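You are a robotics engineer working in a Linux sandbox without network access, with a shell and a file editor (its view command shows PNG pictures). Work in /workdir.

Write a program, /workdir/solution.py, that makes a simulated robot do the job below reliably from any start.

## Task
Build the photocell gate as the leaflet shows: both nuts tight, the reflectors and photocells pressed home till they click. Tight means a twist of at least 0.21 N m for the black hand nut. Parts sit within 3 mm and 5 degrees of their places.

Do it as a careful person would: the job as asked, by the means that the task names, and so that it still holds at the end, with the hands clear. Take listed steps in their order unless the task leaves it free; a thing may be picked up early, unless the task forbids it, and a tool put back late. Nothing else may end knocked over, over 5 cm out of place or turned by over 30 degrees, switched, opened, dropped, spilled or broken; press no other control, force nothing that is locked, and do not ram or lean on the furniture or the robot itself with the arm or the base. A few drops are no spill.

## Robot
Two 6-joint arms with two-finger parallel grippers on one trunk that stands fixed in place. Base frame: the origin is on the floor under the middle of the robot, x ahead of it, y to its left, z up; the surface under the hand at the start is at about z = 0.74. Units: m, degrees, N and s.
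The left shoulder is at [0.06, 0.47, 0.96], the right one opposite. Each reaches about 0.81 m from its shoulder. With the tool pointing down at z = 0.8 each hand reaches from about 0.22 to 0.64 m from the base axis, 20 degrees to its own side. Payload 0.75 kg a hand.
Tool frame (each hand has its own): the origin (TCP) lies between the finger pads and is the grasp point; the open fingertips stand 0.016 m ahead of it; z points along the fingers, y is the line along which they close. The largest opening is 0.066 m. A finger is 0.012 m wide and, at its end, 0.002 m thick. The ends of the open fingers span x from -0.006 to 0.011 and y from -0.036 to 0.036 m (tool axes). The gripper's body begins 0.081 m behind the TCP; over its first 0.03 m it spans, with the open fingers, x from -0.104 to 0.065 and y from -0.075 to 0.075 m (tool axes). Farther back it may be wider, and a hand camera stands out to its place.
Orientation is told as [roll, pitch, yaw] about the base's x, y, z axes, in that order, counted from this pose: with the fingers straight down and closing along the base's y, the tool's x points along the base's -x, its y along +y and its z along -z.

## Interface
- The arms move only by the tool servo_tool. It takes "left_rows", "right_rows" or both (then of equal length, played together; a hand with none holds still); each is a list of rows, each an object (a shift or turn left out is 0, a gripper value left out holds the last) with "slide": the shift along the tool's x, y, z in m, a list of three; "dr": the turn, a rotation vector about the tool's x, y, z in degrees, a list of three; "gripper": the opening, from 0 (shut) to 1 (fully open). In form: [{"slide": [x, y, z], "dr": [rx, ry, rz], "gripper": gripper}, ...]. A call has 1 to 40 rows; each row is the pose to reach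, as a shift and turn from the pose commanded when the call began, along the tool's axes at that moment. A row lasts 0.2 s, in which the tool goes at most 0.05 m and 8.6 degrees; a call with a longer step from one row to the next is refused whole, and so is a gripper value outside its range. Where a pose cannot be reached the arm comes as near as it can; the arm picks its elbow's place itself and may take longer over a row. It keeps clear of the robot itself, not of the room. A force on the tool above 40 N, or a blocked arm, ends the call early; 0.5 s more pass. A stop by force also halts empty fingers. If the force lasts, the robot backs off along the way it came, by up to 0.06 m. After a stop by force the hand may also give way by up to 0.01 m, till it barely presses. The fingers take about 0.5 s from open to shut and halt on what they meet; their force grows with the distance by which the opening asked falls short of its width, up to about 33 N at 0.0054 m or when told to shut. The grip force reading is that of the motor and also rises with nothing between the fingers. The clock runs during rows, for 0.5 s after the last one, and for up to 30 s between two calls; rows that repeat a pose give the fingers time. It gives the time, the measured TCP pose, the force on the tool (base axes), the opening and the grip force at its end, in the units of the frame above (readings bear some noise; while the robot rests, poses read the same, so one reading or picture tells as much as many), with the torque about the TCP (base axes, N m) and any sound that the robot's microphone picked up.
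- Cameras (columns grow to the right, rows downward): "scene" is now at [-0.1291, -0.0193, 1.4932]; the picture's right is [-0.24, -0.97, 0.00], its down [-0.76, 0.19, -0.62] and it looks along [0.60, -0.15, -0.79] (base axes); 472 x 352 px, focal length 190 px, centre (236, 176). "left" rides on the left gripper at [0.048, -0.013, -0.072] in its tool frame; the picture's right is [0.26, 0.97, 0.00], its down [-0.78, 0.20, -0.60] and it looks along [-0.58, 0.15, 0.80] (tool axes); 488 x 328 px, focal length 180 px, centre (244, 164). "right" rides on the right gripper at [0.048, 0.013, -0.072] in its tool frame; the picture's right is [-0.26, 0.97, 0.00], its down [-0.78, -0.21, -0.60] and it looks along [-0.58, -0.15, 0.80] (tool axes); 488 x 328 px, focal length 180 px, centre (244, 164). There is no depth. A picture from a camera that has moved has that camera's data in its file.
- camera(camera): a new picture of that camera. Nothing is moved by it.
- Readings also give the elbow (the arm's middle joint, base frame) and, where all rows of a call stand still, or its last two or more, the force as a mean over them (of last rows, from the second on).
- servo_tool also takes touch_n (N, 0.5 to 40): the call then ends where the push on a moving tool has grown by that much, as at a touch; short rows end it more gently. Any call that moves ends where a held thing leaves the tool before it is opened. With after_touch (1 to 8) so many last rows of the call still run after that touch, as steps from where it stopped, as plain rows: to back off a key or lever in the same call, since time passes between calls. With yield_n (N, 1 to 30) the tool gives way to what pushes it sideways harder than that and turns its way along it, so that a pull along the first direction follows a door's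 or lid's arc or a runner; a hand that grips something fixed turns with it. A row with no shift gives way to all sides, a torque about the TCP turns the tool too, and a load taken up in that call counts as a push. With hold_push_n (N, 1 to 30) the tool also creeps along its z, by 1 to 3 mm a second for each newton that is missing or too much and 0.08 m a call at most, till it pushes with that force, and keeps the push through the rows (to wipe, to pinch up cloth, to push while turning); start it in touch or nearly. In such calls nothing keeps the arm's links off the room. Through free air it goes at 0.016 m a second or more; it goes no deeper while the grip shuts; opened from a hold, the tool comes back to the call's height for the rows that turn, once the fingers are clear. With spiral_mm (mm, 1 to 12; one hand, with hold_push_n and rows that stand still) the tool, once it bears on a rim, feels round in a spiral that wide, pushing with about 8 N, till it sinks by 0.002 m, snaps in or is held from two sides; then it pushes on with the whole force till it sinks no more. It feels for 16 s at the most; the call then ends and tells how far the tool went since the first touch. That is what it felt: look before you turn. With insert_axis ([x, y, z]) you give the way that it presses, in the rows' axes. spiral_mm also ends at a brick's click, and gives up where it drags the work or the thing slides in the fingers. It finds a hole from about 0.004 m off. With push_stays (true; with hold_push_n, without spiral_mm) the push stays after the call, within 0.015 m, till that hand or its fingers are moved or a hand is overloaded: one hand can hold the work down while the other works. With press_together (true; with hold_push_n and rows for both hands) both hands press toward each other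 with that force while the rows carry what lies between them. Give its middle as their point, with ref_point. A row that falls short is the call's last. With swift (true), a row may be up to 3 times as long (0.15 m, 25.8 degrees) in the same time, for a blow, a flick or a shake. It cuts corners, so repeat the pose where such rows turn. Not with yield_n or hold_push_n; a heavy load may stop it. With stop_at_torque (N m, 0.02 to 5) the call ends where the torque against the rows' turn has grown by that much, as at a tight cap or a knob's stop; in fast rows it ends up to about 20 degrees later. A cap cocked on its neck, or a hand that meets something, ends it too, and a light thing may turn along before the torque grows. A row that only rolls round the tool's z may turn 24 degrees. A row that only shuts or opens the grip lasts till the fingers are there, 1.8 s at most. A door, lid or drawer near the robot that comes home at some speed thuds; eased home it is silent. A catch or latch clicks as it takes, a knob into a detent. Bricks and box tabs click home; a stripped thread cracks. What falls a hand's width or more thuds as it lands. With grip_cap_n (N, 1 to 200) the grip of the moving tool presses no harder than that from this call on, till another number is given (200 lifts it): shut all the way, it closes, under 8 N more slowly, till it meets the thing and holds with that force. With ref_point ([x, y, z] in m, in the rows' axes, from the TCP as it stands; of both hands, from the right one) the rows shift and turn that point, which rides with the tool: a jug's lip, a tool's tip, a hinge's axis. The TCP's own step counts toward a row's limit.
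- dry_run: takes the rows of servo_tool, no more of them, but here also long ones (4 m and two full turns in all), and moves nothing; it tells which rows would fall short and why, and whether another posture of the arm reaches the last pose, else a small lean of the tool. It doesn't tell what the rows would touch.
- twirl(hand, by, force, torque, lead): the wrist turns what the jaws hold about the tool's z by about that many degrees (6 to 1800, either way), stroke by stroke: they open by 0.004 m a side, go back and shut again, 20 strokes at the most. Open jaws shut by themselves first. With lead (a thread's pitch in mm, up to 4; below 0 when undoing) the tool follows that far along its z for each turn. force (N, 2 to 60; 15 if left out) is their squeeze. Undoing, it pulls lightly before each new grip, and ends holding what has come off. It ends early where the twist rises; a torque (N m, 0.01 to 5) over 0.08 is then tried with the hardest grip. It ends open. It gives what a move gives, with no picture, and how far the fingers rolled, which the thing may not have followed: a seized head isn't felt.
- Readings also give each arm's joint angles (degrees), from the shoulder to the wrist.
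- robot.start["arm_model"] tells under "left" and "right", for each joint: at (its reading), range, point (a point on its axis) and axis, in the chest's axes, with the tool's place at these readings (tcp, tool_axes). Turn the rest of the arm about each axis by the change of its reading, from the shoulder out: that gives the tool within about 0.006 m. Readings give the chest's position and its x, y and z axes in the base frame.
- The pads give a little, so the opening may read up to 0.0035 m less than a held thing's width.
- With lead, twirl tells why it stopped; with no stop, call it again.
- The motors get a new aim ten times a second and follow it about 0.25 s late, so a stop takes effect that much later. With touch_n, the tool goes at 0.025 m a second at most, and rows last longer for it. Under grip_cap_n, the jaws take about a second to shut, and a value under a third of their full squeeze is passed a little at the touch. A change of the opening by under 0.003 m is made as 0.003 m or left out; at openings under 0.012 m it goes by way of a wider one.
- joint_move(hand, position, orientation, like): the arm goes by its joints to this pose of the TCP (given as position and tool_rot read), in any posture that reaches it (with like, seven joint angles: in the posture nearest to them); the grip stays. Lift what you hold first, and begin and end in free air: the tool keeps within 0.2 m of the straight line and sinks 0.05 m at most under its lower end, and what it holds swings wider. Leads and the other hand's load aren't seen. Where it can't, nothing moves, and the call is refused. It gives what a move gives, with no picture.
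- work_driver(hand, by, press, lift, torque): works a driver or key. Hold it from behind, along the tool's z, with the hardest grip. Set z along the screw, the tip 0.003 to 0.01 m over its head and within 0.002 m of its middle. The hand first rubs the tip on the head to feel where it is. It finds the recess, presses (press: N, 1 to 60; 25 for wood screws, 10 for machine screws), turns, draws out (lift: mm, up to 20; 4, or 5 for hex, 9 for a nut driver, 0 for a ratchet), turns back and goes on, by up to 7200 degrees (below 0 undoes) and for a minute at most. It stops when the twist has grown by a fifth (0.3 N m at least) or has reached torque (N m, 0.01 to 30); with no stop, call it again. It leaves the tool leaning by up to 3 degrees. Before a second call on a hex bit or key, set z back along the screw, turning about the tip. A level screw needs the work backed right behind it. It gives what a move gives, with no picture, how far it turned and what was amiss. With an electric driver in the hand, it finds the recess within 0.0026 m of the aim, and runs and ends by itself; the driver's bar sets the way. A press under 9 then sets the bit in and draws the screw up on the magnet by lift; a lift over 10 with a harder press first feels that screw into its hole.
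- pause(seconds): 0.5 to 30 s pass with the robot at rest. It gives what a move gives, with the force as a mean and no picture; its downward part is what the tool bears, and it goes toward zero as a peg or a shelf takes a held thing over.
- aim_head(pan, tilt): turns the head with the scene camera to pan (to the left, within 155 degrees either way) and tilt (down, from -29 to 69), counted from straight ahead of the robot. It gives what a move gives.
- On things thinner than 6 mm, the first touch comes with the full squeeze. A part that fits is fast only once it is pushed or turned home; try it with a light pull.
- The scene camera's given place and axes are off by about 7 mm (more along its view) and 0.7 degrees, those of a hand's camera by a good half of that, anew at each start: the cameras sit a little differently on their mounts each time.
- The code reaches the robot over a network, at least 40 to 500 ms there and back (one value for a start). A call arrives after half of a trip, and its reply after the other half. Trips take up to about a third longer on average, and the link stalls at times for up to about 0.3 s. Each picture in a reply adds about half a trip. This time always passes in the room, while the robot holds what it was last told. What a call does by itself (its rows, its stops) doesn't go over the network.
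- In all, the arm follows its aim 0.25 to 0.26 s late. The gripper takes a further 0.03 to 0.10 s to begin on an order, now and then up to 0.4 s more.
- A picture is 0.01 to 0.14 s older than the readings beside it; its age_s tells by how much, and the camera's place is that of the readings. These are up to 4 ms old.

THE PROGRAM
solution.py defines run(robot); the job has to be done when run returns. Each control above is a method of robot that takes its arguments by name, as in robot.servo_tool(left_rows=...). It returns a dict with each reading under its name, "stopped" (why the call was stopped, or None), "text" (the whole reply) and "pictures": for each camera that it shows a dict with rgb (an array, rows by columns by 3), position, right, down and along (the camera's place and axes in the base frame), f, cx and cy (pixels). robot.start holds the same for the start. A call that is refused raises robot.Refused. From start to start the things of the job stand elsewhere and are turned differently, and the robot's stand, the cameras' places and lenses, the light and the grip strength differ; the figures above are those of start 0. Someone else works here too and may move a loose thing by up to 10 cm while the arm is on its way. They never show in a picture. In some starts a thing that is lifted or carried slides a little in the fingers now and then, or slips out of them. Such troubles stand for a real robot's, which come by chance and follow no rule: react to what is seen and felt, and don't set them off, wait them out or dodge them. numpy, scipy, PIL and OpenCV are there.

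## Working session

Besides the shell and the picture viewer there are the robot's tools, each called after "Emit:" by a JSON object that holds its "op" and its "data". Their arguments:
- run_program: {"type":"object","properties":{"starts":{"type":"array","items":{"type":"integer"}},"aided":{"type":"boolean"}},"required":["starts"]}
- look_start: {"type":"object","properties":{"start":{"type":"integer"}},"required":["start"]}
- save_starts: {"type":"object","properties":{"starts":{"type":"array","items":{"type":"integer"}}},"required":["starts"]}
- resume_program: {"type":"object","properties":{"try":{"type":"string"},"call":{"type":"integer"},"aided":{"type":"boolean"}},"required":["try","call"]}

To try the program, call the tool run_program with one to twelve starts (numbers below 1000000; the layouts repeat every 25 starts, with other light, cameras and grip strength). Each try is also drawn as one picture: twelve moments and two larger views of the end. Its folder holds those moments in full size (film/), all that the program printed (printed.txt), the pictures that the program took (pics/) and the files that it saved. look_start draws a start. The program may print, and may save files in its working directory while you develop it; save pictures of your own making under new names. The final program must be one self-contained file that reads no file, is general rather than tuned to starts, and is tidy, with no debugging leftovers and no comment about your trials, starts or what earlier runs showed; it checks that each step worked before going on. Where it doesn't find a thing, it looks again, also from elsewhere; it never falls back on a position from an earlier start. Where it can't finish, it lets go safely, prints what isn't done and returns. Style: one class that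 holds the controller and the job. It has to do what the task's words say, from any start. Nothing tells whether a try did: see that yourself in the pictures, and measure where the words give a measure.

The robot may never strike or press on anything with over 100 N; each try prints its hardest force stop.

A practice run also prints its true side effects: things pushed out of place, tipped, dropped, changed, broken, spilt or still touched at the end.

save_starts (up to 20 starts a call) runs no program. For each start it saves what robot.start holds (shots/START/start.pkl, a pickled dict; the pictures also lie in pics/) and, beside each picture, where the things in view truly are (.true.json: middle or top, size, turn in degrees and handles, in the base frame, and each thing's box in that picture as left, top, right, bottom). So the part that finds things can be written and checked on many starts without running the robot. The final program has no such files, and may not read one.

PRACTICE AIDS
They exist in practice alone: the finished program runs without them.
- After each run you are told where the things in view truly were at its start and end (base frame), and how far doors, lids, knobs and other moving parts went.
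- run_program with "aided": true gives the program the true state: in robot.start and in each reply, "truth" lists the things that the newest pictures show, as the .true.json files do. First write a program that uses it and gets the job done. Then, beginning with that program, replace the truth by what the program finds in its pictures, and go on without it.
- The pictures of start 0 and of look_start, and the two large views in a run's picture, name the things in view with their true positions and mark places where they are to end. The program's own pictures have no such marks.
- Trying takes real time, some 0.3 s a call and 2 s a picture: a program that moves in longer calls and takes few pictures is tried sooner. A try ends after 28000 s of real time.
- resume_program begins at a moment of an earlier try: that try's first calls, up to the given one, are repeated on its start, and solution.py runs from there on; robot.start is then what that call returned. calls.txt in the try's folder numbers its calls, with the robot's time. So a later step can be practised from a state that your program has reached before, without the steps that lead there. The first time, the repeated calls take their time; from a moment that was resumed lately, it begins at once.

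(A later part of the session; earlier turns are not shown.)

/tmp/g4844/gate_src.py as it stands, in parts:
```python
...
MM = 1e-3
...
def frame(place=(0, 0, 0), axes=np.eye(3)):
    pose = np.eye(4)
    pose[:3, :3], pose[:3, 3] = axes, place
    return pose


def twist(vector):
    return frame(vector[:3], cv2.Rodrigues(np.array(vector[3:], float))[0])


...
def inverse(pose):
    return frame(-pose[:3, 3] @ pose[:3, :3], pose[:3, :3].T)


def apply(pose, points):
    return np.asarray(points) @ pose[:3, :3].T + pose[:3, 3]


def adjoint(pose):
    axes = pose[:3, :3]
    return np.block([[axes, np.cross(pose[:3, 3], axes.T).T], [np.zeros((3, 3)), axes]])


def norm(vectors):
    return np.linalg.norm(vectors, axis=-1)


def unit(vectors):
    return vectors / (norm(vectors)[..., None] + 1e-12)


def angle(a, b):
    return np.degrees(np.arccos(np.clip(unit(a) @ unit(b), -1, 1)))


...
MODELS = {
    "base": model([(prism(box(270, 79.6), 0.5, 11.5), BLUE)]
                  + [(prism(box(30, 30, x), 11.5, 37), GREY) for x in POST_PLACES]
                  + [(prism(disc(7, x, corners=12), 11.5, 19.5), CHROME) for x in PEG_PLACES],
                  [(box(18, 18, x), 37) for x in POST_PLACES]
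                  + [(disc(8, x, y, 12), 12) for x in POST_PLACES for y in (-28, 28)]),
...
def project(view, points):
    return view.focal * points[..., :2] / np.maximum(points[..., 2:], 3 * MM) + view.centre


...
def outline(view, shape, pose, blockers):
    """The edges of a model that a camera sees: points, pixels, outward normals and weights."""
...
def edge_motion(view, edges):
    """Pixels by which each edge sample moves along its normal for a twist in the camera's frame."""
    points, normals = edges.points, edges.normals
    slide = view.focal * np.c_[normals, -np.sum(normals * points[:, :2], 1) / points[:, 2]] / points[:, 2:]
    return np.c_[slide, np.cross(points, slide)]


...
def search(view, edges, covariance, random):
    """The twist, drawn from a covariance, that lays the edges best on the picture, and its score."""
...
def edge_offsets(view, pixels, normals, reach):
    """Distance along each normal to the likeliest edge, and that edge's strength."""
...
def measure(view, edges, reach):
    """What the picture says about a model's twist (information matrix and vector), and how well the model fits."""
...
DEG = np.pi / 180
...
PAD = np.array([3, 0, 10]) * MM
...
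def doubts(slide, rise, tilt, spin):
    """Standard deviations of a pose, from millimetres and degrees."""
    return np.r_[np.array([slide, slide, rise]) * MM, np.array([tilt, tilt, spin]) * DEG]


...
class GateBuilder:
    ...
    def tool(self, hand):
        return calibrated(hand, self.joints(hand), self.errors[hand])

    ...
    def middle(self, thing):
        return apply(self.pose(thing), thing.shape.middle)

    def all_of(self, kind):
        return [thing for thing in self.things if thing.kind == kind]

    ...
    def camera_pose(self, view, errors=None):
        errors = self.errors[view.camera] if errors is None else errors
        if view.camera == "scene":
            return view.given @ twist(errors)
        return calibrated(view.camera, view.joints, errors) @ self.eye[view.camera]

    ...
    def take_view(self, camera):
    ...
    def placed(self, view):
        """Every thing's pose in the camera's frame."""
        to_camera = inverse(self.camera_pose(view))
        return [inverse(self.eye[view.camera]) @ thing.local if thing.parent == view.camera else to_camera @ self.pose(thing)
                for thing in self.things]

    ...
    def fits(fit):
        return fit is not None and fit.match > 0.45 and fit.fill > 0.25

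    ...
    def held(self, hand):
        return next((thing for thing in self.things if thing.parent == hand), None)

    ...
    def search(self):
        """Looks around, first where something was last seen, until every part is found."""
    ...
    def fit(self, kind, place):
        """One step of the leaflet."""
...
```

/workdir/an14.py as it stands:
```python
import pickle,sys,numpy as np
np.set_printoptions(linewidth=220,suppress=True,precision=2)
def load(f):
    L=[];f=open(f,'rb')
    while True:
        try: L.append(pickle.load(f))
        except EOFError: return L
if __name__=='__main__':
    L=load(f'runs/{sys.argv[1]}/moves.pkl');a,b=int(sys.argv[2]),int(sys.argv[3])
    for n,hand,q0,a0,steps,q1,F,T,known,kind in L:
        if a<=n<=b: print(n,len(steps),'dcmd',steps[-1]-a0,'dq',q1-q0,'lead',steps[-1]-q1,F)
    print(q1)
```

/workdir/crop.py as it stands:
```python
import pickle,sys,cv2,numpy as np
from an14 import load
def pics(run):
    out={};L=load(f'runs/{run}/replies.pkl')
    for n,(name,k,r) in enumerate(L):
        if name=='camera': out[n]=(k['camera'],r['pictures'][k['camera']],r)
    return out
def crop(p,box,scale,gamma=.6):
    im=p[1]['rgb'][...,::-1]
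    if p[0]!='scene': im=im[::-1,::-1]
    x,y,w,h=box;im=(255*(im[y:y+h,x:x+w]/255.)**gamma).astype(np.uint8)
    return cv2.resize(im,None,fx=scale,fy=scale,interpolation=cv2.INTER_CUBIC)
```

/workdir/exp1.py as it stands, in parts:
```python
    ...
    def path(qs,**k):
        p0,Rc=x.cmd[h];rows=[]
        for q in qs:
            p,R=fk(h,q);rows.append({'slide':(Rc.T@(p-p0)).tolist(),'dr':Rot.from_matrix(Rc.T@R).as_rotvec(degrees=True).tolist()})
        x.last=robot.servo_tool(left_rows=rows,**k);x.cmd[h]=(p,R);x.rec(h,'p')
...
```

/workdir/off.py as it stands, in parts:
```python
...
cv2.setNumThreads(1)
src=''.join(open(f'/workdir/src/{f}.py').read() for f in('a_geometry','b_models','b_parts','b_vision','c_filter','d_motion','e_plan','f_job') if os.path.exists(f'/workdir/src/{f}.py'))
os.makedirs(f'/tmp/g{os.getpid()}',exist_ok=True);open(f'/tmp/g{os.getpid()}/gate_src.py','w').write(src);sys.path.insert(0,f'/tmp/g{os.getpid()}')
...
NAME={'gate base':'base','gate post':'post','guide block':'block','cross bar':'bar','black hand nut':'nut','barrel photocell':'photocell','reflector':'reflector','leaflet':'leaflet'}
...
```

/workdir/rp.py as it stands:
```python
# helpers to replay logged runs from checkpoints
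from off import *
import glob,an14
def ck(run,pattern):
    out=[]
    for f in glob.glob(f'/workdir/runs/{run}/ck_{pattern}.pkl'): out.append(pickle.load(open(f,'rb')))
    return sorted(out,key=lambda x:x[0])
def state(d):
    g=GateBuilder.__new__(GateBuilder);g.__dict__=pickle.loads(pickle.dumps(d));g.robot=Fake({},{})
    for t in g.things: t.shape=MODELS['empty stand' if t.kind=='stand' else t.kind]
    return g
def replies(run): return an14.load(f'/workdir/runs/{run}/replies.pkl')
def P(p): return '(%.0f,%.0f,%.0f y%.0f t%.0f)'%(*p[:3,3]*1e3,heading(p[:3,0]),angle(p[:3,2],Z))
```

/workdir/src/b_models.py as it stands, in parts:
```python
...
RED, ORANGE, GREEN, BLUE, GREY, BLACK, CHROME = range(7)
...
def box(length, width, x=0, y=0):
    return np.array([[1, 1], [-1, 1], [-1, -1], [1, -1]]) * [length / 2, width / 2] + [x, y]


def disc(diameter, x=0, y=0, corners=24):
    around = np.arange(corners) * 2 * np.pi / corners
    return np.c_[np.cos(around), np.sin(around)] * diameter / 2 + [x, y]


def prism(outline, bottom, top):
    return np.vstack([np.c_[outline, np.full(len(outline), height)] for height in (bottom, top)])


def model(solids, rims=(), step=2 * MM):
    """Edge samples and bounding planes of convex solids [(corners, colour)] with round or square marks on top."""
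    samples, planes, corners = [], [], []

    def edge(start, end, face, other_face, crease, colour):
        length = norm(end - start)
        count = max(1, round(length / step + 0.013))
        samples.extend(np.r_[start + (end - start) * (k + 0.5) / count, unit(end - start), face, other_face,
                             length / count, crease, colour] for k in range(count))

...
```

View /tmp/m.png

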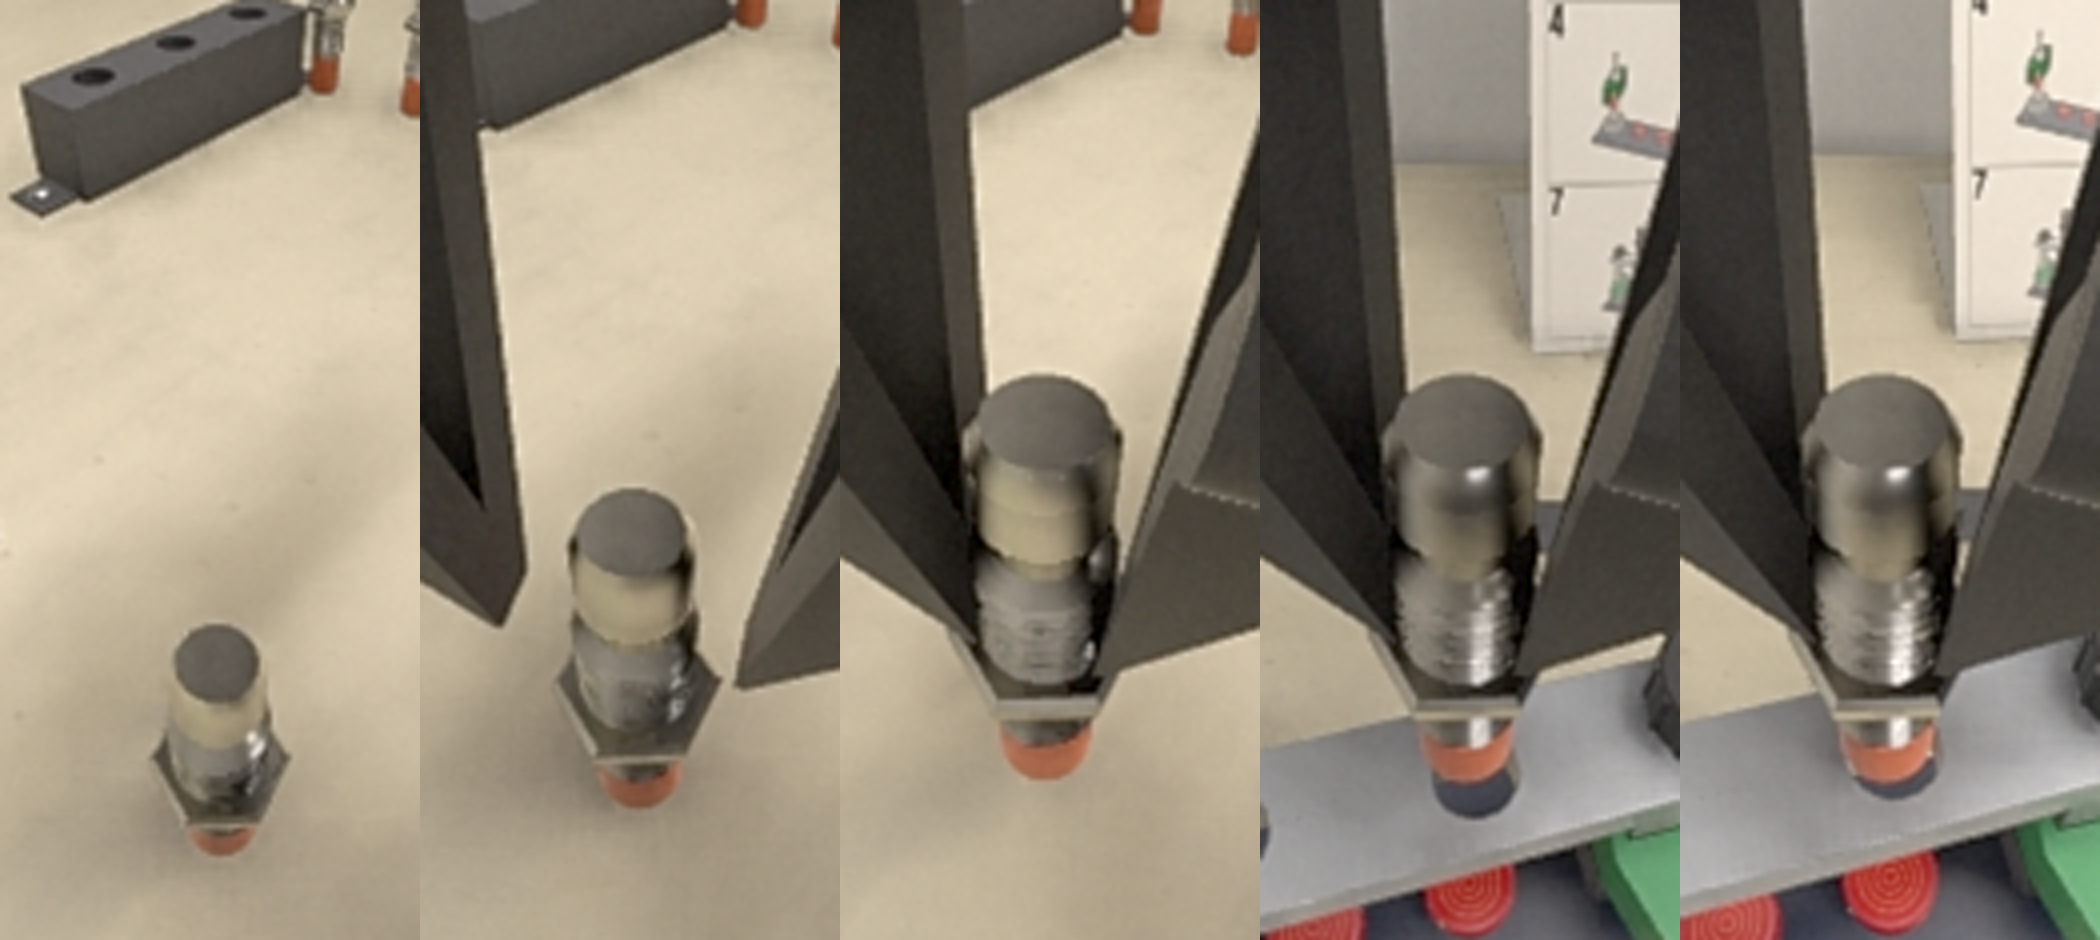

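```bash
cd /workdir; export OMP_NUM_THREADS=1 OPENBLAS_NUM_THREADS=1; python3 -c "
from crop import *
Q=pics('022_start4');R=pics('022_start2');S=pics('022_start6')
a=[n for n in Q if 835<n<846];b=[n for n in R if 981<n<992];c=[n for n in S if 867<n<878];print(a,b,c)
ims=[crop(Q[a[1]],(160,110,150,150),4.5,.7),crop(R[b[1]],(160,110,150,150),4.5,.7),crop(S[c[1]],(160,110,150,150),4.5,.7)]
ims2=[crop(Q[a[2]],(160,80,150,190),4.5,.7),crop(R[b[2]],(160,80,150,190),4.5,.7),crop(S[c[2]],(160,80,150,190),4.5,.7)]
cv2.imwrite('/tmp/m.png',np.vstack([np.hstack(ims),np.hstack(ims2)]))"
```

```text
[837, 839, 845] [983, 985, 989, 991] [869, 871, 875, 877]
```

View /tmp/m.png

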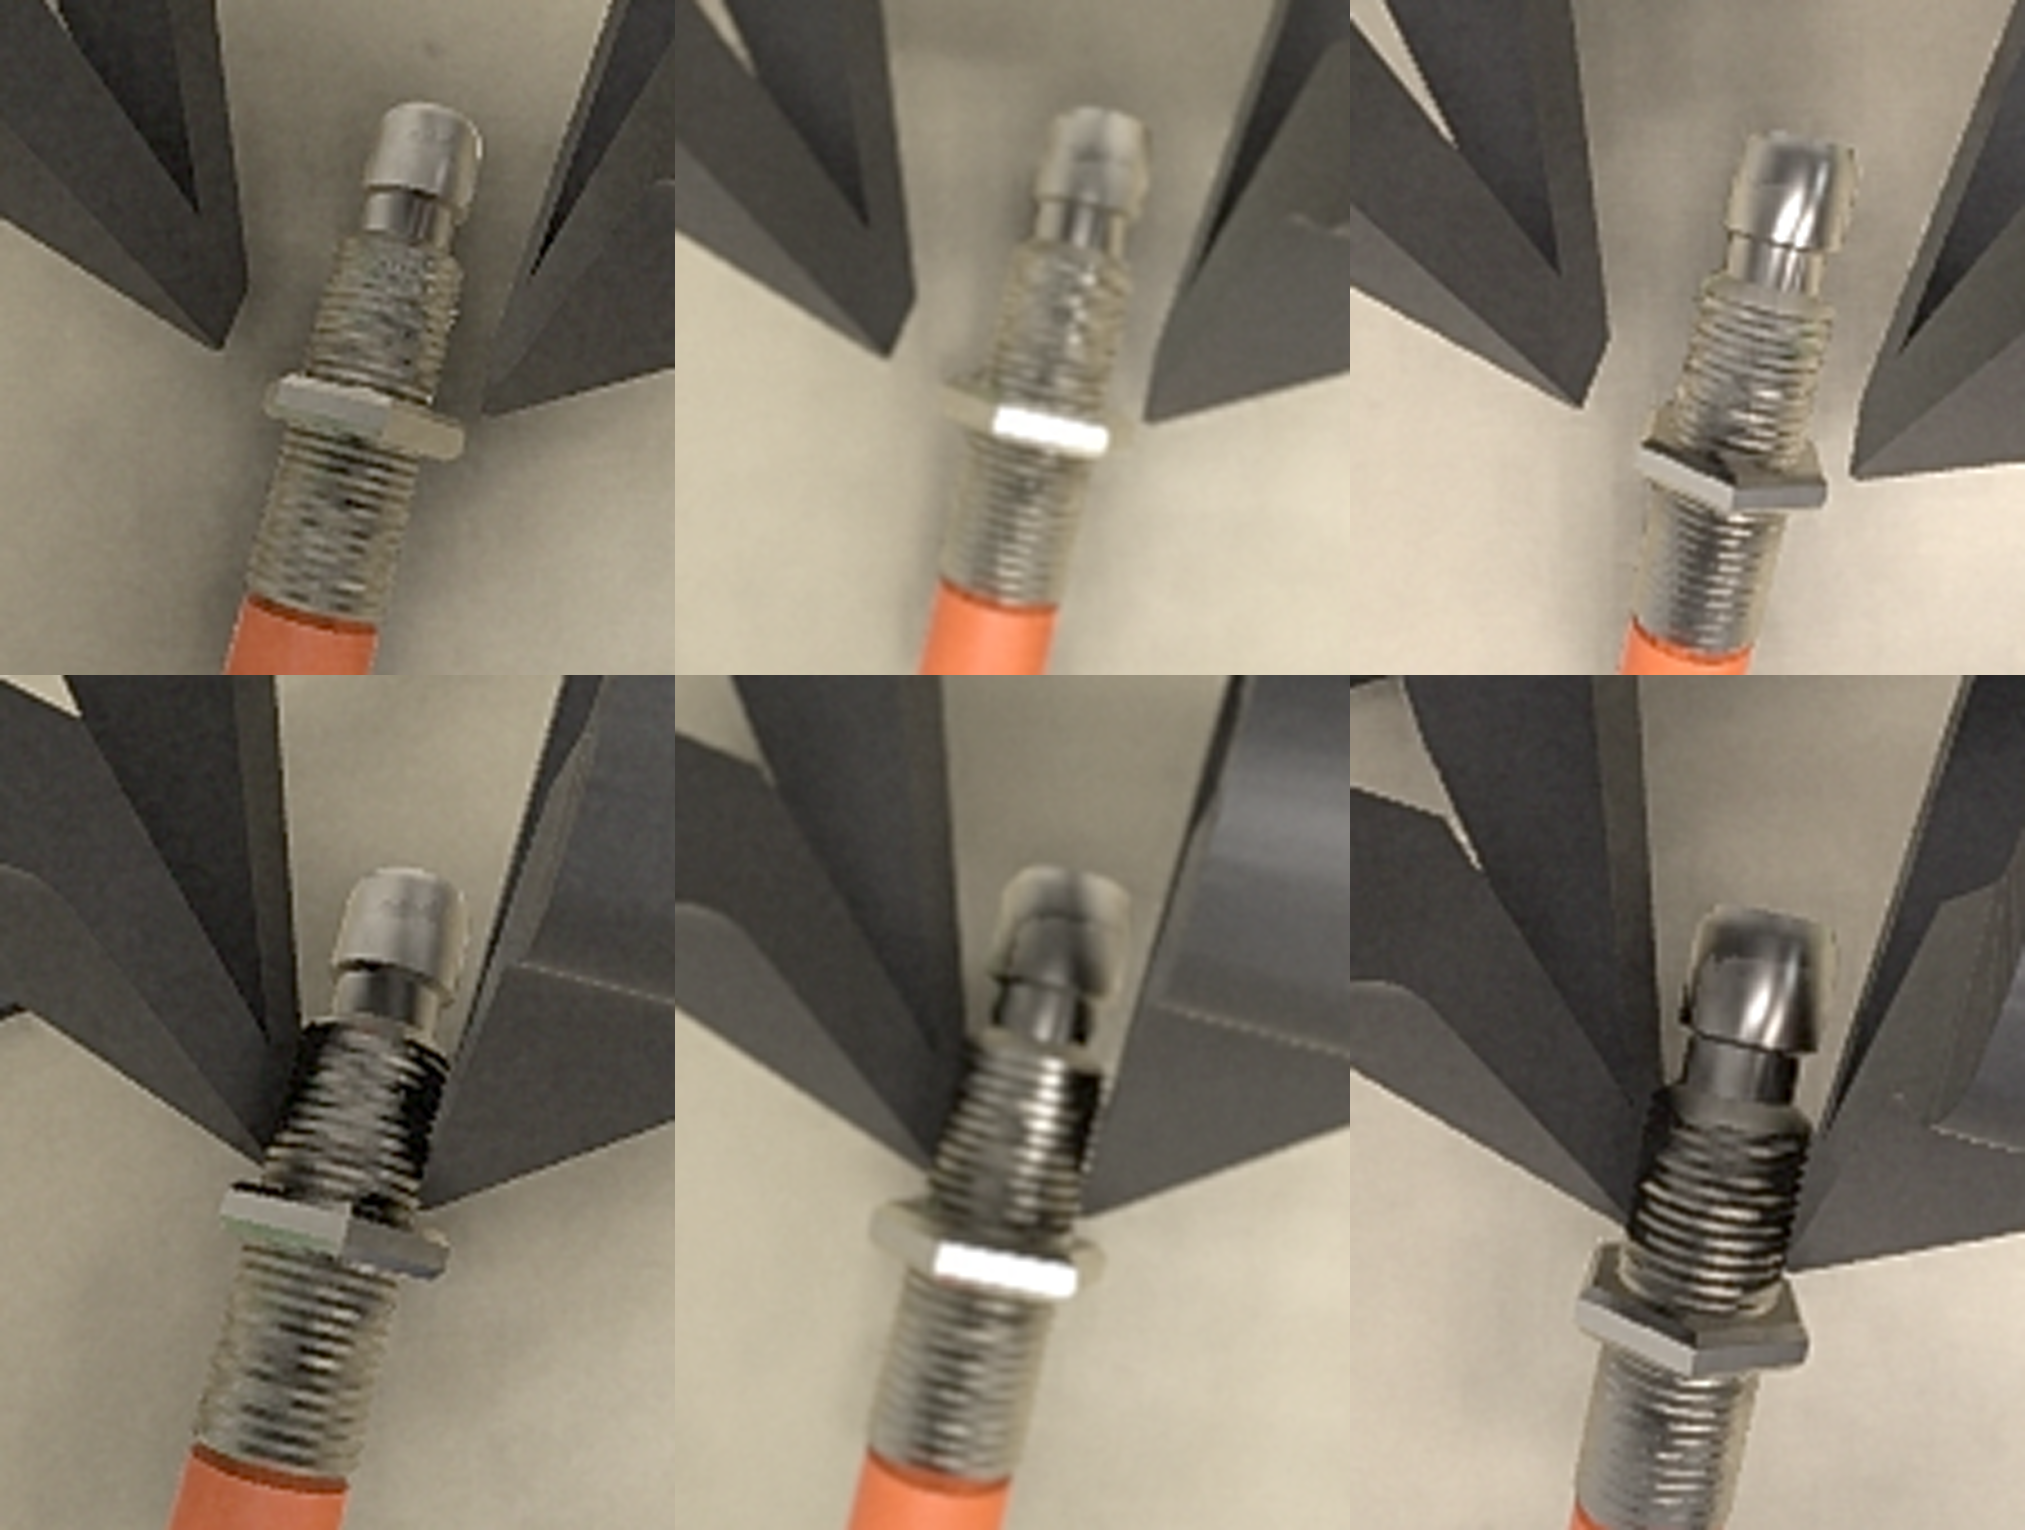

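```bash
cd /workdir; df -h . | tail -1; du -sh runs; cp -r src src022; cat > replay.py <<'E'
# replays steps of a logged run with the code of that run and dumps the state before each look
import sys,pickle,glob,os,numpy as np,cv2
cv2.setNumThreads(1)
run,kinds=sys.argv[1],sys.argv[2].split(',')
exec(''.join(open(f'/workdir/src022/{f}.py').read() for f in('a_geometry','b_models','b_parts','b_vision','c_filter','d_motion','e_plan','f_job')))
import an14
L=an14.load(f'/workdir/runs/{run}/replies.pkl')
class Done(Exception): pass
class R:
    class Refused(Exception): pass
    def __getattr__(s,name):
        def f(**k):
            s.n+=1
            if s.n>=len(L) or L[s.n][0]!=name: raise Done(s.n)
            return L[s.n][2]
        return f
os.makedirs(f'/workdir/runs/{run}/states',exist_ok=True)
def slim(g):
    d={k:v for k,v in g.__dict__.items() if k!='robot'};sh=[t.shape for t in g.things]
    for t in g.things: t.shape=None
    b=pickle.dumps(d)
    for t,x in zip(g.things,sh): t.shape=x
    return b
class G(GateBuilder):
    def look(s,camera):
        open(f'/workdir/runs/{run}/states/{s.robot.n+1}.pkl','wb').write(slim(s));v=super().look(camera)
        open(f'/workdir/runs/{run}/states/{s.robot.n}a.pkl','wb').write(slim(s));return v
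for f in sorted(glob.glob(f'/workdir/runs/{run}/ck_*.pkl')):
    name=os.path.basename(f)[3:].split('_')[0];kind=name.rstrip('-0123456789')
    if kind not in kinds: continue
    n,d=pickle.load(open(f,'rb'));g=G.__new__(G);g.__dict__=d;g.robot=R();g.robot.n=n
    for t in g.things: t.shape=MODELS['empty stand' if t.kind=='stand' else t.kind]
    try: g.fit(kind,int(name[len(kind):]))
    except (Setback,Done) as e: print('  ',name,n,repr(e))
    print(run,name,n,g.robot.n,flush=True)
E
export OMP_NUM_THREADS=1 OPENBLAS_NUM_THREADS=1
(for s in 0 2 6; do python3 replay.py 022_start$s reflector,post,block,bar,photocell,nut; done > /tmp/r1.txt 2>&1 &  for s in 1 4 7; do python3 replay.py 022_start$s reflector,post,block,bar,photocell,nut; done > /tmp/r2.txt 2>&1; wait); tail -n 5 /tmp/r1.txt /tmp/r2.txt; grep -c Done /tmp/r?.txt
```

```text
/dev/vda        252G  4.0G   78G   5% /
2.1G	runs
==> /tmp/r1.txt <==
022_start6 reflector-52 62 103
022_start6 reflector0 104 148
   reflector52 149 Setback('the reflector is not where it was')
022_start6 reflector52 149 172
022_start6 reflector52 175 204

==> /tmp/r2.txt <==
022_start7 post-108 190 220
022_start7 post108 221 252
022_start7 reflector-52 54 95
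022_start7 reflector0 96 141
022_start7 reflector52 142 189
/tmp/r1.txt:0
/tmp/r2.txt:0
```

```bash
cd /workdir; cat >> rp.py <<'E'
import functools
replies=functools.lru_cache(8)(replies)
def at(run,n,after=False):
    "controller as it was before (after) the look with call number n"
    g=state(pickle.load(open(f'/workdir/runs/{run}/states/{n}{"a" if after else ""}.pkl','rb')));c,k,r=replies(run)[n]
    g.cam=k['camera'];g.robot.pic=r['pictures'][g.cam];g.truth=r.get('truth',[]);return g
def looks(run): return sorted(int(os.path.basename(f)[:-5]) for f in glob.glob(f'/workdir/runs/{run}/states/*a.pkl'))
def rectify(g,t,v,z0=-5,z1=90,w=16,s=10):
    pose=g.placed(v)[[x is t for x in g.things].index(True)];eye=inverse(pose)[:3,3];side=unit(np.cross(Z,eye))
    zz,uu=np.meshgrid(np.arange(z0,z1,1/s),np.arange(-w,w,1/s));pts=apply(pose,(zz[...,None]*Z+uu[...,None]*side)*MM)
    im=cv2.remap(g.robot.pic['rgb'][...,::-1],project(v,pts).astype(np.float32),None,cv2.INTER_CUBIC)
    im=(255*(im/255.)**.7).astype(np.uint8)
    for z in range(0,z1,5): im[:14 if z%10==0 else 7,int((z-z0)*s)]=(0,0,255)
    for u in range(-15,16,5): im[min(int((u+w)*s),len(im)-1),::6]=(255,0,0)
    return im
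E
export OMP_NUM_THREADS=1 OPENBLAS_NUM_THREADS=1; python3 -c "
from rp import *
ims=[]
for run,n in (('022_start4',837),('022_start4',839),('022_start4',845),('022_start2',985),('022_start2',989),('022_start6',871)):
    g=at(run,n,True);v=g.take_view(g.cam);t=min(g.all_of('photocell'),key=lambda t:norm(g.middle(t)-g.tool(g.cam)[:3,3]));ims.append(rectify(g,t,v));print(t.fit.match,angle(inverse(g.pose(t))@np.r_[g.camera_pose(v)[:3,3],1][:4][:] [:4]@np.eye(4)[:,:3]-[0,0,.042],Z))
cv2.imwrite('/tmp/m.png',np.hstack([np.vstack(ims[:3]),np.vstack(ims[3:])]))"
```

```text
0.731039024387436 95.83700687522288
0.7584086156912483 97.76564167626935
0.770725417434389 94.7504903960922
0.6343451742872092 83.58446273055976
0.7512629923629154 81.55240201591305
0.5903703054101398 76.07534299725803
```

View /tmp/m.png

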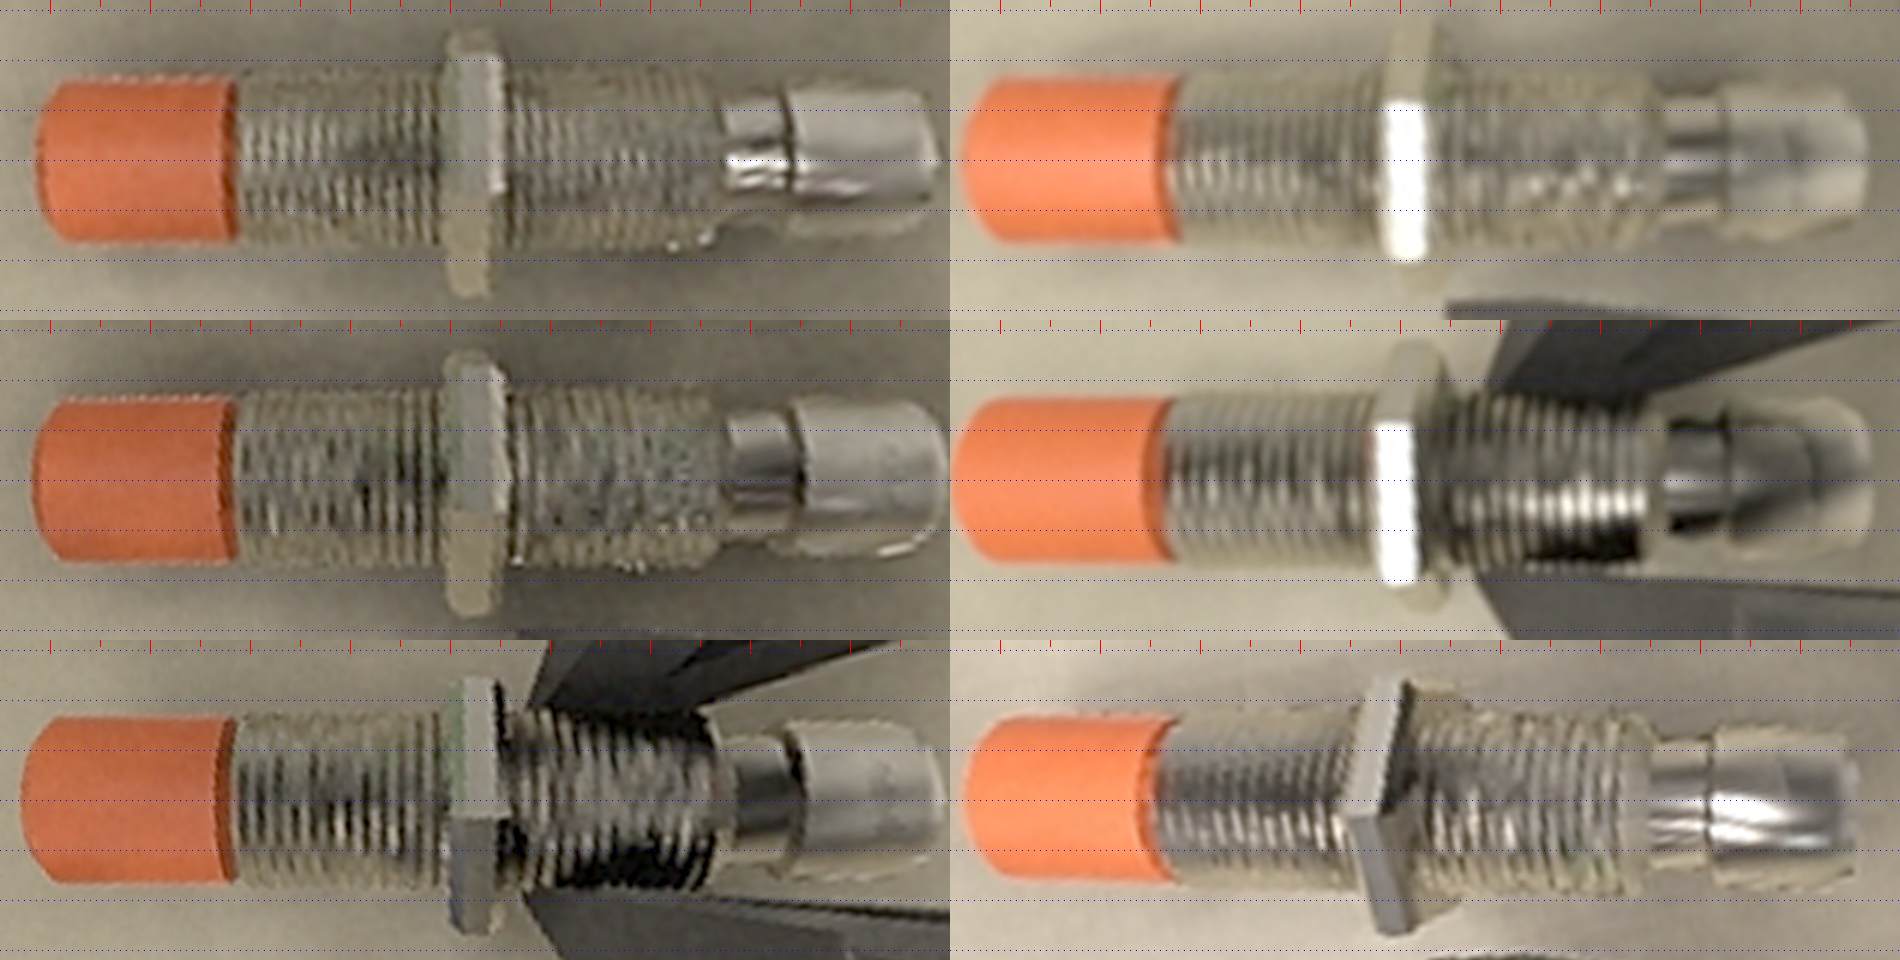

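```bash
cd /workdir; cat dims.py | cut -c1-260; export OMP_NUM_THREADS=1 OPENBLAS_NUM_THREADS=1; python3 -c "
from rp import *
for s in (0,4):
  run=f'022_start{s}';o=[]
  for n in looks(run):
    g=at(run,n);t=g.held(g.cam) if g.cam!='scene' else None
    if t and t.kind in('post','photocell'): o.append(f'{t.kind[:2]}{n}')
  print(run,*o)
"
```

```text
from off import *
D=dict(bL=270,bW=80,bT=12,so=30,sh=37.5,si=18.5,sx=108,px=52,pd=7,ph=20,rD=30,rH=14,pW=15,pS=113,pD=8,pH=143,gM=14.2,gE=6,gi=17.2,gW=14,gL=40,gH=30,cL=252,cW=32,cT=15,cd=8.7,cb=18.6,nD=29.5,nH=17,ni=14,
 tD=16.5,tH=14,aD=18,aH=64,fD=23.5,f0=36,f1=40,kD=10,kH=71,hD=15,hH=85,RL=156,RW=36,RH=38,RT=186,Rw=18,Rh=3,Rd=19,Rx=52,SL=112,SW=30,ST=3,Sc=24,Sh=18,Lw=420,Ly=96,Lz=280)
def models(d):
    d=Record(**d);B=np.array([[d.gW,d.gM],[d.gE,d.gL],[-d.gE,d.gL],[-d.gW,d.gM]])
    return {"base": model([(prism(box(d.bL, d.bW), 0, d.bT), BLUE)]+[(prism(box(d.so, d.so, x*d.sx), d.bT, d.sh), GREY) for x in (-1,1)]+[(prism(disc(d.pd, x*d.px, corners=12), d.bT, d.ph), CHROME) for x in (-1,0,1)],[(box(d.si, d.si, x*d.sx), d.sh) for x in (
    "reflector": model([(prism(disc(d.rD), 0, d.rH), RED)]),
    "post": model([(prism(box(d.pW,d.pW), 0, d.pS), GREY), (prism(disc(d.pD, corners=12), d.pS, d.pH), CHROME)]),
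    "block": model([(prism(np.vstack([B, -B]), 0, d.gH), GREEN)], [(box(d.gi,d.gi), d.gH)]),
    "bar": model([(prism(box(d.cL, d.cW), 0, d.cT), GREY)],[(disc(d.cd, x, corners=12), d.cT) for x in POST_PLACES] + [(disc(d.cb, x), d.cT) for x in PEG_PLACES]),
    "nut": model([(prism(disc(d.nD), 0, d.nH), BLACK)], [(disc(d.ni), d.nH)]),
    "photocell": model([(prism(disc(d.tD), 0, d.tH), ORANGE), (prism(disc(d.aD), d.tH, d.aH), CHROME),(prism(disc(d.fD), d.f0, d.f1), CHROME), (prism(disc(d.kD), d.aH, d.kH), CHROME),(prism(disc(d.hD), d.kH, d.hH), CHROME)]),
    "rack": model([(prism(box(d.RL, d.RW), 0, d.RH), BLACK), (prism(box(d.RT, d.Rw), 0, d.Rh), BLACK)],[(disc(d.Rd, x*d.Rx), d.RH) for x in (-1, 0, 1)]),
    "stand": model([(prism(box(d.SL, d.SW), 0, d.ST), BLACK)] + [(prism(box(d.Sc, d.Sc, x), d.ST, d.Sh), BLACK) for x in (-26, 26)]),
    "leaflet": model([([[x, y, z] for x in (-d.Lw/2, d.Lw/2) for y, z in ((0, 0), (d.Ly, d.Lz), (d.Ly+2, d.Lz-.7),(2,-.7))], GREY)], step=8 * MM)}
def numeric(kind,M,M2,e):
    # match samples of perturbed model by nearest neighbour
    from scipy.spatial import cKDTree
    P=M.points[e.index];d,i=cKDTree(M2.points).query(P);v=M2.points[i]-P;return np.where(d[:,None]<2e-6,v,0)/1e-4/MM*MM
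if __name__=='__main__':
  data=[]
  for s in (11,24,8,10,23,12,17):
    r,g,L,truth=load(s);r.pic=L[0]['pic'];g.look('scene')
    base=g.all_of('base')[0];tb=[t for t in truth if t['name']=='gate base'][0]
    off=base.local@inverse(frame([*tb['centre'][:2],TABLE])@turn(Z,tb['yaw']+(180 if abs(wrap(tb['yaw']-heading(base.local[:3,0])))>90 else 0)))
    g.things=[t for t in g.things if t.kind not in('reflector',)]
    for t in truth:
        k=NAME[t['name']]
        if k in('post','nut','photocell','reflector') and t['tilt']<1: g.add(k,off@frame([*t['centre'][:2],t['foot_top_z'][0]])@turn(Z,t['yaw']),doubts(3,.1,.2,1))
    c=np.mean([t['centre'] for t in truth if t['name']=='gate post'],0);g.add('stand',off@frame([c[0],c[1],TABLE])@turn(Z,90),doubts(3,.1,.05,1))
    V=[]
    for e in L[1:]:
        r.pic=e['pic'];g.reading=e['last'];v=g.take_view(e['h']);g.track(v);v.errors=g.errors[e['h']].copy();v.reading=e['last'];V.append(v);v.rgb=e['pic']['rgb'];del v.edges
    for v in V: v.errors[:18]=g.errors[v.camera][:18]
    data.append((g,V));print(s,report(g,truth))
  K=list(D)
  for it,reach in enumerate((6,5,4,3,2,2,2)):
    M=models(D);Md=[models({**D,k:D[k]+1e-4}) for k in K]
    used={n:[j for j,m in enumerate(Md) if m[n].points.shape!=M[n].points.shape or np.abs(m[n].points-M[n].points).max()>1e-9] for n in M}
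    A=np.eye(len(K))/3**2;B=np.zeros(len(K))
    for k,val in dict(bL=270,sx=108,px=52,cL=252).items(): j=K.index(k);A[j,j]=1e4;B[j]=1e4*(val-D[k])
    keep=[]
    for g,V in data:
        for t in g.things: t.shape=M[t.kind]
        n=len(K)+6*len(g.things)+6*len(V);H=np.zeros((n,n));b=np.zeros(n)
        pr=np.r_[np.zeros(len(K)),np.concatenate([doubts(5,.05,.3 if t.kind=='post' else .02,3) for t in g.things])**-2,np.tile(doubts(1,1,.3,.3),len(V))**-2];H+=np.diag(pr)
        for iv,v in enumerate(V):
            g.errors[v.camera]=v.errors;g.reading=v.reading
            for t,pose,e in g.outlines(v,g.things):
                d,st=edge_offsets(v,e.pixels,e.normals,reach+(3 if t.kind=='leaflet' and it<4 else 0));w=4*e.weights*st**2/(st**2+.01)/(1+(3*d/reach)**2)*(.1 if t.kind=='leaflet' else 1)
                m=edge_motion(v,e);J=np.zeros((len(d),n));it_=[x is t for x in g.things].index(True)
                J[:,len(K)+6*it_:][:,:6]=m@adjoint(pose);J[:,len(K)+6*len(g.things)+6*iv:][:,:6]=-m@adjoint(inverse(g.eye[v.camera]))
                for j in used[t.kind]: J[:,j]=(numeric(t.kind,M[t.kind],Md[j][t.kind],e)*(m[:,:3]@pose[:3,:3])).sum(1)
                H+=J.T@(J*w[:,None]);b+=J.T@(w*d)
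        k=len(K);S=np.linalg.solve(H[k:,k:],np.c_[H[k:,:k],b[k:]]);A+=H[:k,:k]-H[:k,k:]@S[:,:k];B+=b[:k]-H[:k,k:]@S[:,k];keep.append(S)
    x=np.linalg.solve(A,B)
    for j,k in enumerate(K): D[k]+=x[j]
    for (g,V),S in zip(data,keep):
        y=(S[:,-1]-S[:,:-1]@x).reshape(-1,6)
        for t,c in zip(g.things,y): t.local=t.local@twist(c)
        for v,c in zip(V,y[len(g.things):]): v.errors[18:]+=c
    if it>4: print({k:round(float(v),1) for k,v in D.items()},flush=True)
  ims=[]
  for (g,V),iv in ((data[0],5),(data[0],15),(data[1],4),(data[2],12)):
    v=V[min(iv,len(V)-1)];g.errors[v.camera]=v.errors;g.reading=v.reading
    for t in g.things: t.fit=None
    ims.append(draw(g,v,v.rgb))
  mont(ims,'/tmp/m.png',2,1)
  for g,V in data: print([(t.kind,np.round(t.local[:3,3],3).tolist(),round(heading(t.local[:3,0]),1)) for t in g.things if t.kind in FIXED])
022_start0 po200 po202 po204 po217 po232 po247 po248 po251 po261 po276 po288 po300 po301 po316 po337 po339 po341 ph726 ph728 ph753 ph755 ph757 ph793 ph795 ph809 ph811 ph813 ph838 ph840 ph869 ph871 ph873
022_start4 po226 po228 po230 po251 po253 po255 ph327 ph329 ph640 ph642 ph644 ph655 ph670 ph685 ph698 ph701 ph702 ph705 ph717 ph718 ph721 ph735 ph752 ph770 ph801 ph803 ph818 ph820 ph822 ph845 ph847 ph860 ph862 ph864 ph890 ph892 ph906 ph908 ph910
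```

```bash
cd /workdir; python3 - <<'E'
import re
p='src/b_models.py';s=open(p).read()
s=s.replace('''def model(solids, rims=(), step=2 * MM):
    """Edge samples and bounding planes of convex solids [(corners, colour)] with round or square marks on top."""''','''def turned(*profile):
    """Corners of a round solid from pairs of height and diameter."""
    return np.vstack([prism(disc(diameter), height, height)[:24] for height, diameter in profile])


def model(solids, rims=(), step=2 * MM):
    """Edge samples and bounding planes of convex solids [(corners, colour)] with round or square marks on top."""''')
open('/tmp/b_models_try.py','w').write(s)
E
cat > dims2.py <<'E'
from rp import *
G.MOST_FACES=26
def cone(z0,d0,z1,d1,n=24): return np.vstack([np.c_[disc(d0,corners=n),[z0]*n],np.c_[disc(d1,corners=n),[z1]*n]])
D=dict(t0=14.5,tz=1.5,tD=16.3,tH=19,aD=17.7,aH=64.5,kD=12.5,kH=72,hD=15,hz=80,h1=12.8,hH=85,pW=15,p0=0.5,pS=113.5,pD=7.7,pz=140.5,p1=6,pH=143)
def models(d):
    d=Record(**d)
    M={'photocell':model([(cone(0,d.t0,d.tz,d.tD),ORANGE),(prism(disc(d.tD),d.tz,d.tH),ORANGE),(prism(disc(d.aD),d.tH,d.aH),CHROME),(prism(disc(25.5),40,44),7),(prism(disc(d.kD),d.aH,d.kH),CHROME),(prism(disc(d.hD),d.kH,d.hz),CHROME),(cone(d.hz,d.hD,d.hH,d.h1),CHROME)]),
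     'post':model([(prism(box(d.pW,d.pW),d.p0,d.pS),GREY),(prism(disc(d.pD,corners=12),d.pS,d.pz),CHROME),(cone(d.pz,d.pD,d.pH,d.p1,12),CHROME)])}
    for m in M.values():
        top=(m.face[:,2]>.99)|(m.other_face[:,2]>.99);m.crease[top&(m.points[:,2]>m.points[:,2].max()-1e-5)]=1
        keep=m.colour<7
        for k in('points','along','face','other_face','length','crease','colour'): setattr(m,k,getattr(m,k)[keep])
    return M
def numeric(M,M2,e):
    P=M.points[e.index];d,i=cKDTree(M2.points).query(P);v=M2.points[i]-P;return np.where(d[:,None]<2e-6,v,0)/1e-4
if __name__=='__main__':
  data=[]
  for s in (0,1,2,4,6,7):
    run=f'022_start{s}';since=0
    for n in looks(run):
        g=at(run,n,True)
        if g.cam=='scene': continue
        h=g.held(g.cam);since=since+1 if h else 0
        c=[t for t in g.things if t.kind in('post','photocell') and g.fits(t.fit) and (t is h and since<4 or not h and norm(g.middle(t)-g.tool(g.cam)[:3,3])<.1)]
        if not c: continue
        v=g.take_view(g.cam);del v.edges;poses=g.placed(v)
        for t in c:
            i=[x is t for x in g.things].index(True);T=min([x for x in g.truth if NAME[x['name']]==t.kind],key=lambda x:norm(g.middle(t)-x['centre']))
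            if T['tilt']>6 and T['tilt']<85: continue
            bl=v.fingers+[(o.shape,p,.5*MM) for o,p in zip(g.things,poses) if o is not t]
            if t is h: lv=adjoint(inverse(g.eye[g.cam])@frame(PAD));C=lv*np.r_[3*MM,.5*MM,3*MM,2*DEG,3*DEG,1*DEG]**2@lv.T
            else: lv=adjoint(inverse(g.camera_pose(v))@frame(g.middle(t)));C=lv*doubts(3,.8,.5 if T['tilt']<1 else 2,2)**2@lv.T
            data.append(Record(run=run,n=n,v=v,kind=t.kind,held=t is h,pose=poses[i],C=C,bl=bl,ch=np.zeros(6),rgb=g.robot.pic['rgb']))
  print(len(data),{(k,h):sum(d.kind==k and d.held==h for d in data) for k in('post','photocell') for h in(0,1)})
  K=list(D);rnd=np.random.default_rng(0)
  for it,reach in enumerate((4,3,3,2,2,2)):
    M=models(D);Md=[models({**D,k:D[k]+1e-4}) for k in K];A=np.eye(len(K))/1.;B=np.zeros(len(K));keep=[]
    for k,val in dict(hH=85,pH=143,pW=15).items(): j=K.index(k);A[j,j]=1e4;B[j]=1e4*(val-D[k])
    for d in data:
        m=M[d.kind]
        if it in(0,2) and d.held:
            e=outline(d.v,m,d.pose,d.bl);d.ch=max((search(d.v,e,d.C,rnd) for _ in range(4)),key=lambda r:r[1])[0]
        pose=twist(d.ch)@d.pose;e=outline(d.v,m,pose,d.bl);o,st=edge_offsets(d.v,e.pixels,e.normals,reach);w=2*e.weights*st**2/(st**2+.01)/(1+(3*o/reach)**2)
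        d.match=measure(d.v,e,2).match;mo=edge_motion(d.v,e);k=len(K)
        J=np.c_[np.array([(numeric(m,x[d.kind],e)*(mo[:,:3]@pose[:3,:3])).sum(1) for x in Md]).T,mo,np.ones(len(o))]
        H=J.T@(J*w[:,None]);b=J.T@(w*o);Ci=np.linalg.inv(d.C);H[k:k+6,k:k+6]+=Ci;b[k:k+6]-=Ci@d.ch;H[-1,-1]+=16
        S=np.linalg.solve(H[k:,k:],np.c_[H[k:,:k],b[k:]]);A+=H[:k,:k]-H[:k,k:]@S[:,:k];B+=b[:k]-H[:k,k:]@S[:,k];keep.append(S)
    x=np.linalg.solve(A,B)
    for j,k in enumerate(K): D[k]+=x[j]
    for d,S in zip(data,keep): d.ch=d.ch+(S[:,-1]-S[:,:-1]@x)[:6]
    print({k:round(float(v),1) for k,v in D.items()},{(k,h):round(np.mean([d.match for d in data if d.kind==k and d.held==h]),2) for k in('post','photocell') for h in(0,1)},flush=True)
  ims=[]
  for kind in('photocell','post'):
    row=[];c=[d for d in data if d.kind==kind and d.held]
    for d in c[1::max(1,len(c)//6)][:6]:
        im=cv2.resize((255*(d.rgb[...,::-1]/255.)**.7).astype(np.uint8),None,fx=4,fy=4,interpolation=cv2.INTER_CUBIC)
        for u in outline(d.v,M[kind],twist(d.ch)@d.pose,d.bl).pixels: cv2.circle(im,tuple(int(round(((a+.5)*4-.5)*16)) for a in u),16,(255,255,0),-1,cv2.LINE_AA,4)
        im=im[::-1,::-1];row.append(im[400:1000,800:1150] if kind=='photocell' else im[150:1100,800:1150])
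    ims.append(np.hstack(row))
  cv2.imwrite('/tmp/m.png',np.vstack(ims))
E
export OMP_NUM_THREADS=1 OPENBLAS_NUM_THREADS=1; time python3 dims2.py
```

```text
370 {('post', 0): 49, ('post', 1): 36, ('photocell', 0): 199, ('photocell', 1): 86}Traceback (most recent call last):
  File "/workdir/dims2.py", line 42, in <module>
    e=outline(d.v,m,d.pose,d.bl);d.ch=max((search(d.v,e,d.C,rnd) for _ in range(4)),key=lambda r:r[1])[0]
                                      ~~~^^^^^^^^^^^^^^^^^^^^^^^^^^^^^^^^^^^^^^^^^^^^^^^^^^^^^^^^^^^^^
  File "/workdir/dims2.py", line 42, in <genexpr>
    e=outline(d.v,m,d.pose,d.bl);d.ch=max((search(d.v,e,d.C,rnd) for _ in range(4)),key=lambda r:r[1])[0]
                                           ~~~~~~^^^^^^^^^^^^^^^
  File "/tmp/g5142/gate_src.py", line 377, in search
    scores = (pixel_values(view.edges, direction, pixels) + pixel_values(view.colours, colours, pixels - gap)
                           ^^^^^^^^^^
AttributeError: 'types.SimpleNamespace' object has no attribute 'edges'

real	0m27.748s
user	0m22.703s
sys	0m3.935s
```

```bash
cd /workdir; sed -i 's/v=g.take_view(g.cam);del v.edges;poses=g.placed(v)/v=g.take_view(g.cam);poses=g.placed(v);v.edges=v.edges.astype(np.float16) if h else None;v.colours=v.colours.astype(np.float16) if h else np.zeros((7,1,1))/' dims2.py; export OMP_NUM_THREADS=1 OPENBLAS_NUM_THREADS=1; time python3 dims2.py
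```

```text
370 {('post', 0): 49, ('post', 1): 36, ('photocell', 0): 199, ('photocell', 1): 86}
{'t0': 15.3, 'tz': 0.8, 'tD': 16.7, 'tH': 19.3, 'aD': 17.7, 'aH': 64.2, 'kD': 12.6, 'kH': 71.8, 'hD': 15.3, 'hz': 79.8, 'h1': 12.9, 'hH': 85.0, 'pW': 15.0, 'p0': 2.6, 'pS': 113.3, 'pD': 7.9, 'pz': 140.5, 'p1': 6.4, 'pH': 143.0} {('post', 0): np.float64(0.77), ('post', 1): np.float64(0.71), ('photocell', 0): np.float64(0.7), ('photocell', 1): np.float64(0.6)}
{'t0': 15.3, 'tz': 0.6, 'tD': 16.8, 'tH': 19.4, 'aD': 17.8, 'aH': 64.1, 'kD': 12.6, 'kH': 71.8, 'hD': 15.4, 'hz': 79.8, 'h1': 12.9, 'hH': 85.0, 'pW': 15.0, 'p0': 3.5, 'pS': 113.1, 'pD': 7.9, 'pz': 140.5, 'p1': 6.5, 'pH': 143.0} {('post', 0): np.float64(0.81), ('post', 1): np.float64(0.77), ('photocell', 0): np.float64(0.75), ('photocell', 1): np.float64(0.71)}
{'t0': 15.3, 'tz': 0.6, 'tD': 16.8, 'tH': 19.5, 'aD': 17.8, 'aH': 64.0, 'kD': 12.5, 'kH': 71.7, 'hD': 15.4, 'hz': 79.7, 'h1': 12.8, 'hH': 85.0, 'pW': 15.0, 'p0': 4.0, 'pS': 113.1, 'pD': 7.9, 'pz': 140.6, 'p1': 6.7, 'pH': 143.0} {('post', 0): np.float64(0.82), ('post', 1): np.float64(0.66), ('photocell', 0): np.float64(0.76), ('photocell', 1): np.float64(0.64)}
{'t0': 15.4, 'tz': 0.5, 'tD': 16.8, 'tH': 19.5, 'aD': 17.8, 'aH': 63.9, 'kD': 12.5, 'kH': 71.7, 'hD': 15.5, 'hz': 79.7, 'h1': 12.8, 'hH': 85.0, 'pW': 15.0, 'p0': 4.3, 'pS': 113.1, 'pD': 8.0, 'pz': 140.6, 'p1': 6.7, 'pH': 143.0} {('post', 0): np.float64(0.83), ('post', 1): np.float64(0.74), ('photocell', 0): np.float64(0.77), ('photocell', 1): np.float64(0.72)}
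{'t0': 15.6, 'tz': 0.5, 'tD': 16.8, 'tH': 19.6, 'aD': 17.8, 'aH': 63.9, 'kD': 12.5, 'kH': 71.8, 'hD': 15.5, 'hz': 79.7, 'h1': 12.8, 'hH': 85.0, 'pW': 15.0, 'p0': 4.5, 'pS': 113.1, 'pD': 8.0, 'pz': 140.7, 'p1': 6.7, 'pH': 143.0} {('post', 0): np.float64(0.83), ('post', 1): np.float64(0.76), ('photocell', 0): np.float64(0.77), ('photocell', 1): np.float64(0.74)}
{'t0': 15.7, 'tz': 0.4, 'tD': 16.8, 'tH': 19.6, 'aD': 17.9, 'aH': 63.9, 'kD': 12.5, 'kH': 71.8, 'hD': 15.5, 'hz': 79.7, 'h1': 12.8, 'hH': 85.0, 'pW': 15.0, 'p0': 4.7, 'pS': 113.1, 'pD': 8.0, 'pz': 140.7, 'p1': 6.7, 'pH': 143.0} {('post', 0): np.float64(0.83), ('post', 1): np.float64(0.77), ('photocell', 0): np.float64(0.77), ('photocell', 1): np.float64(0.75)}
real	0m59.734s
user	0m55.576s
sys	0m2.932s
```

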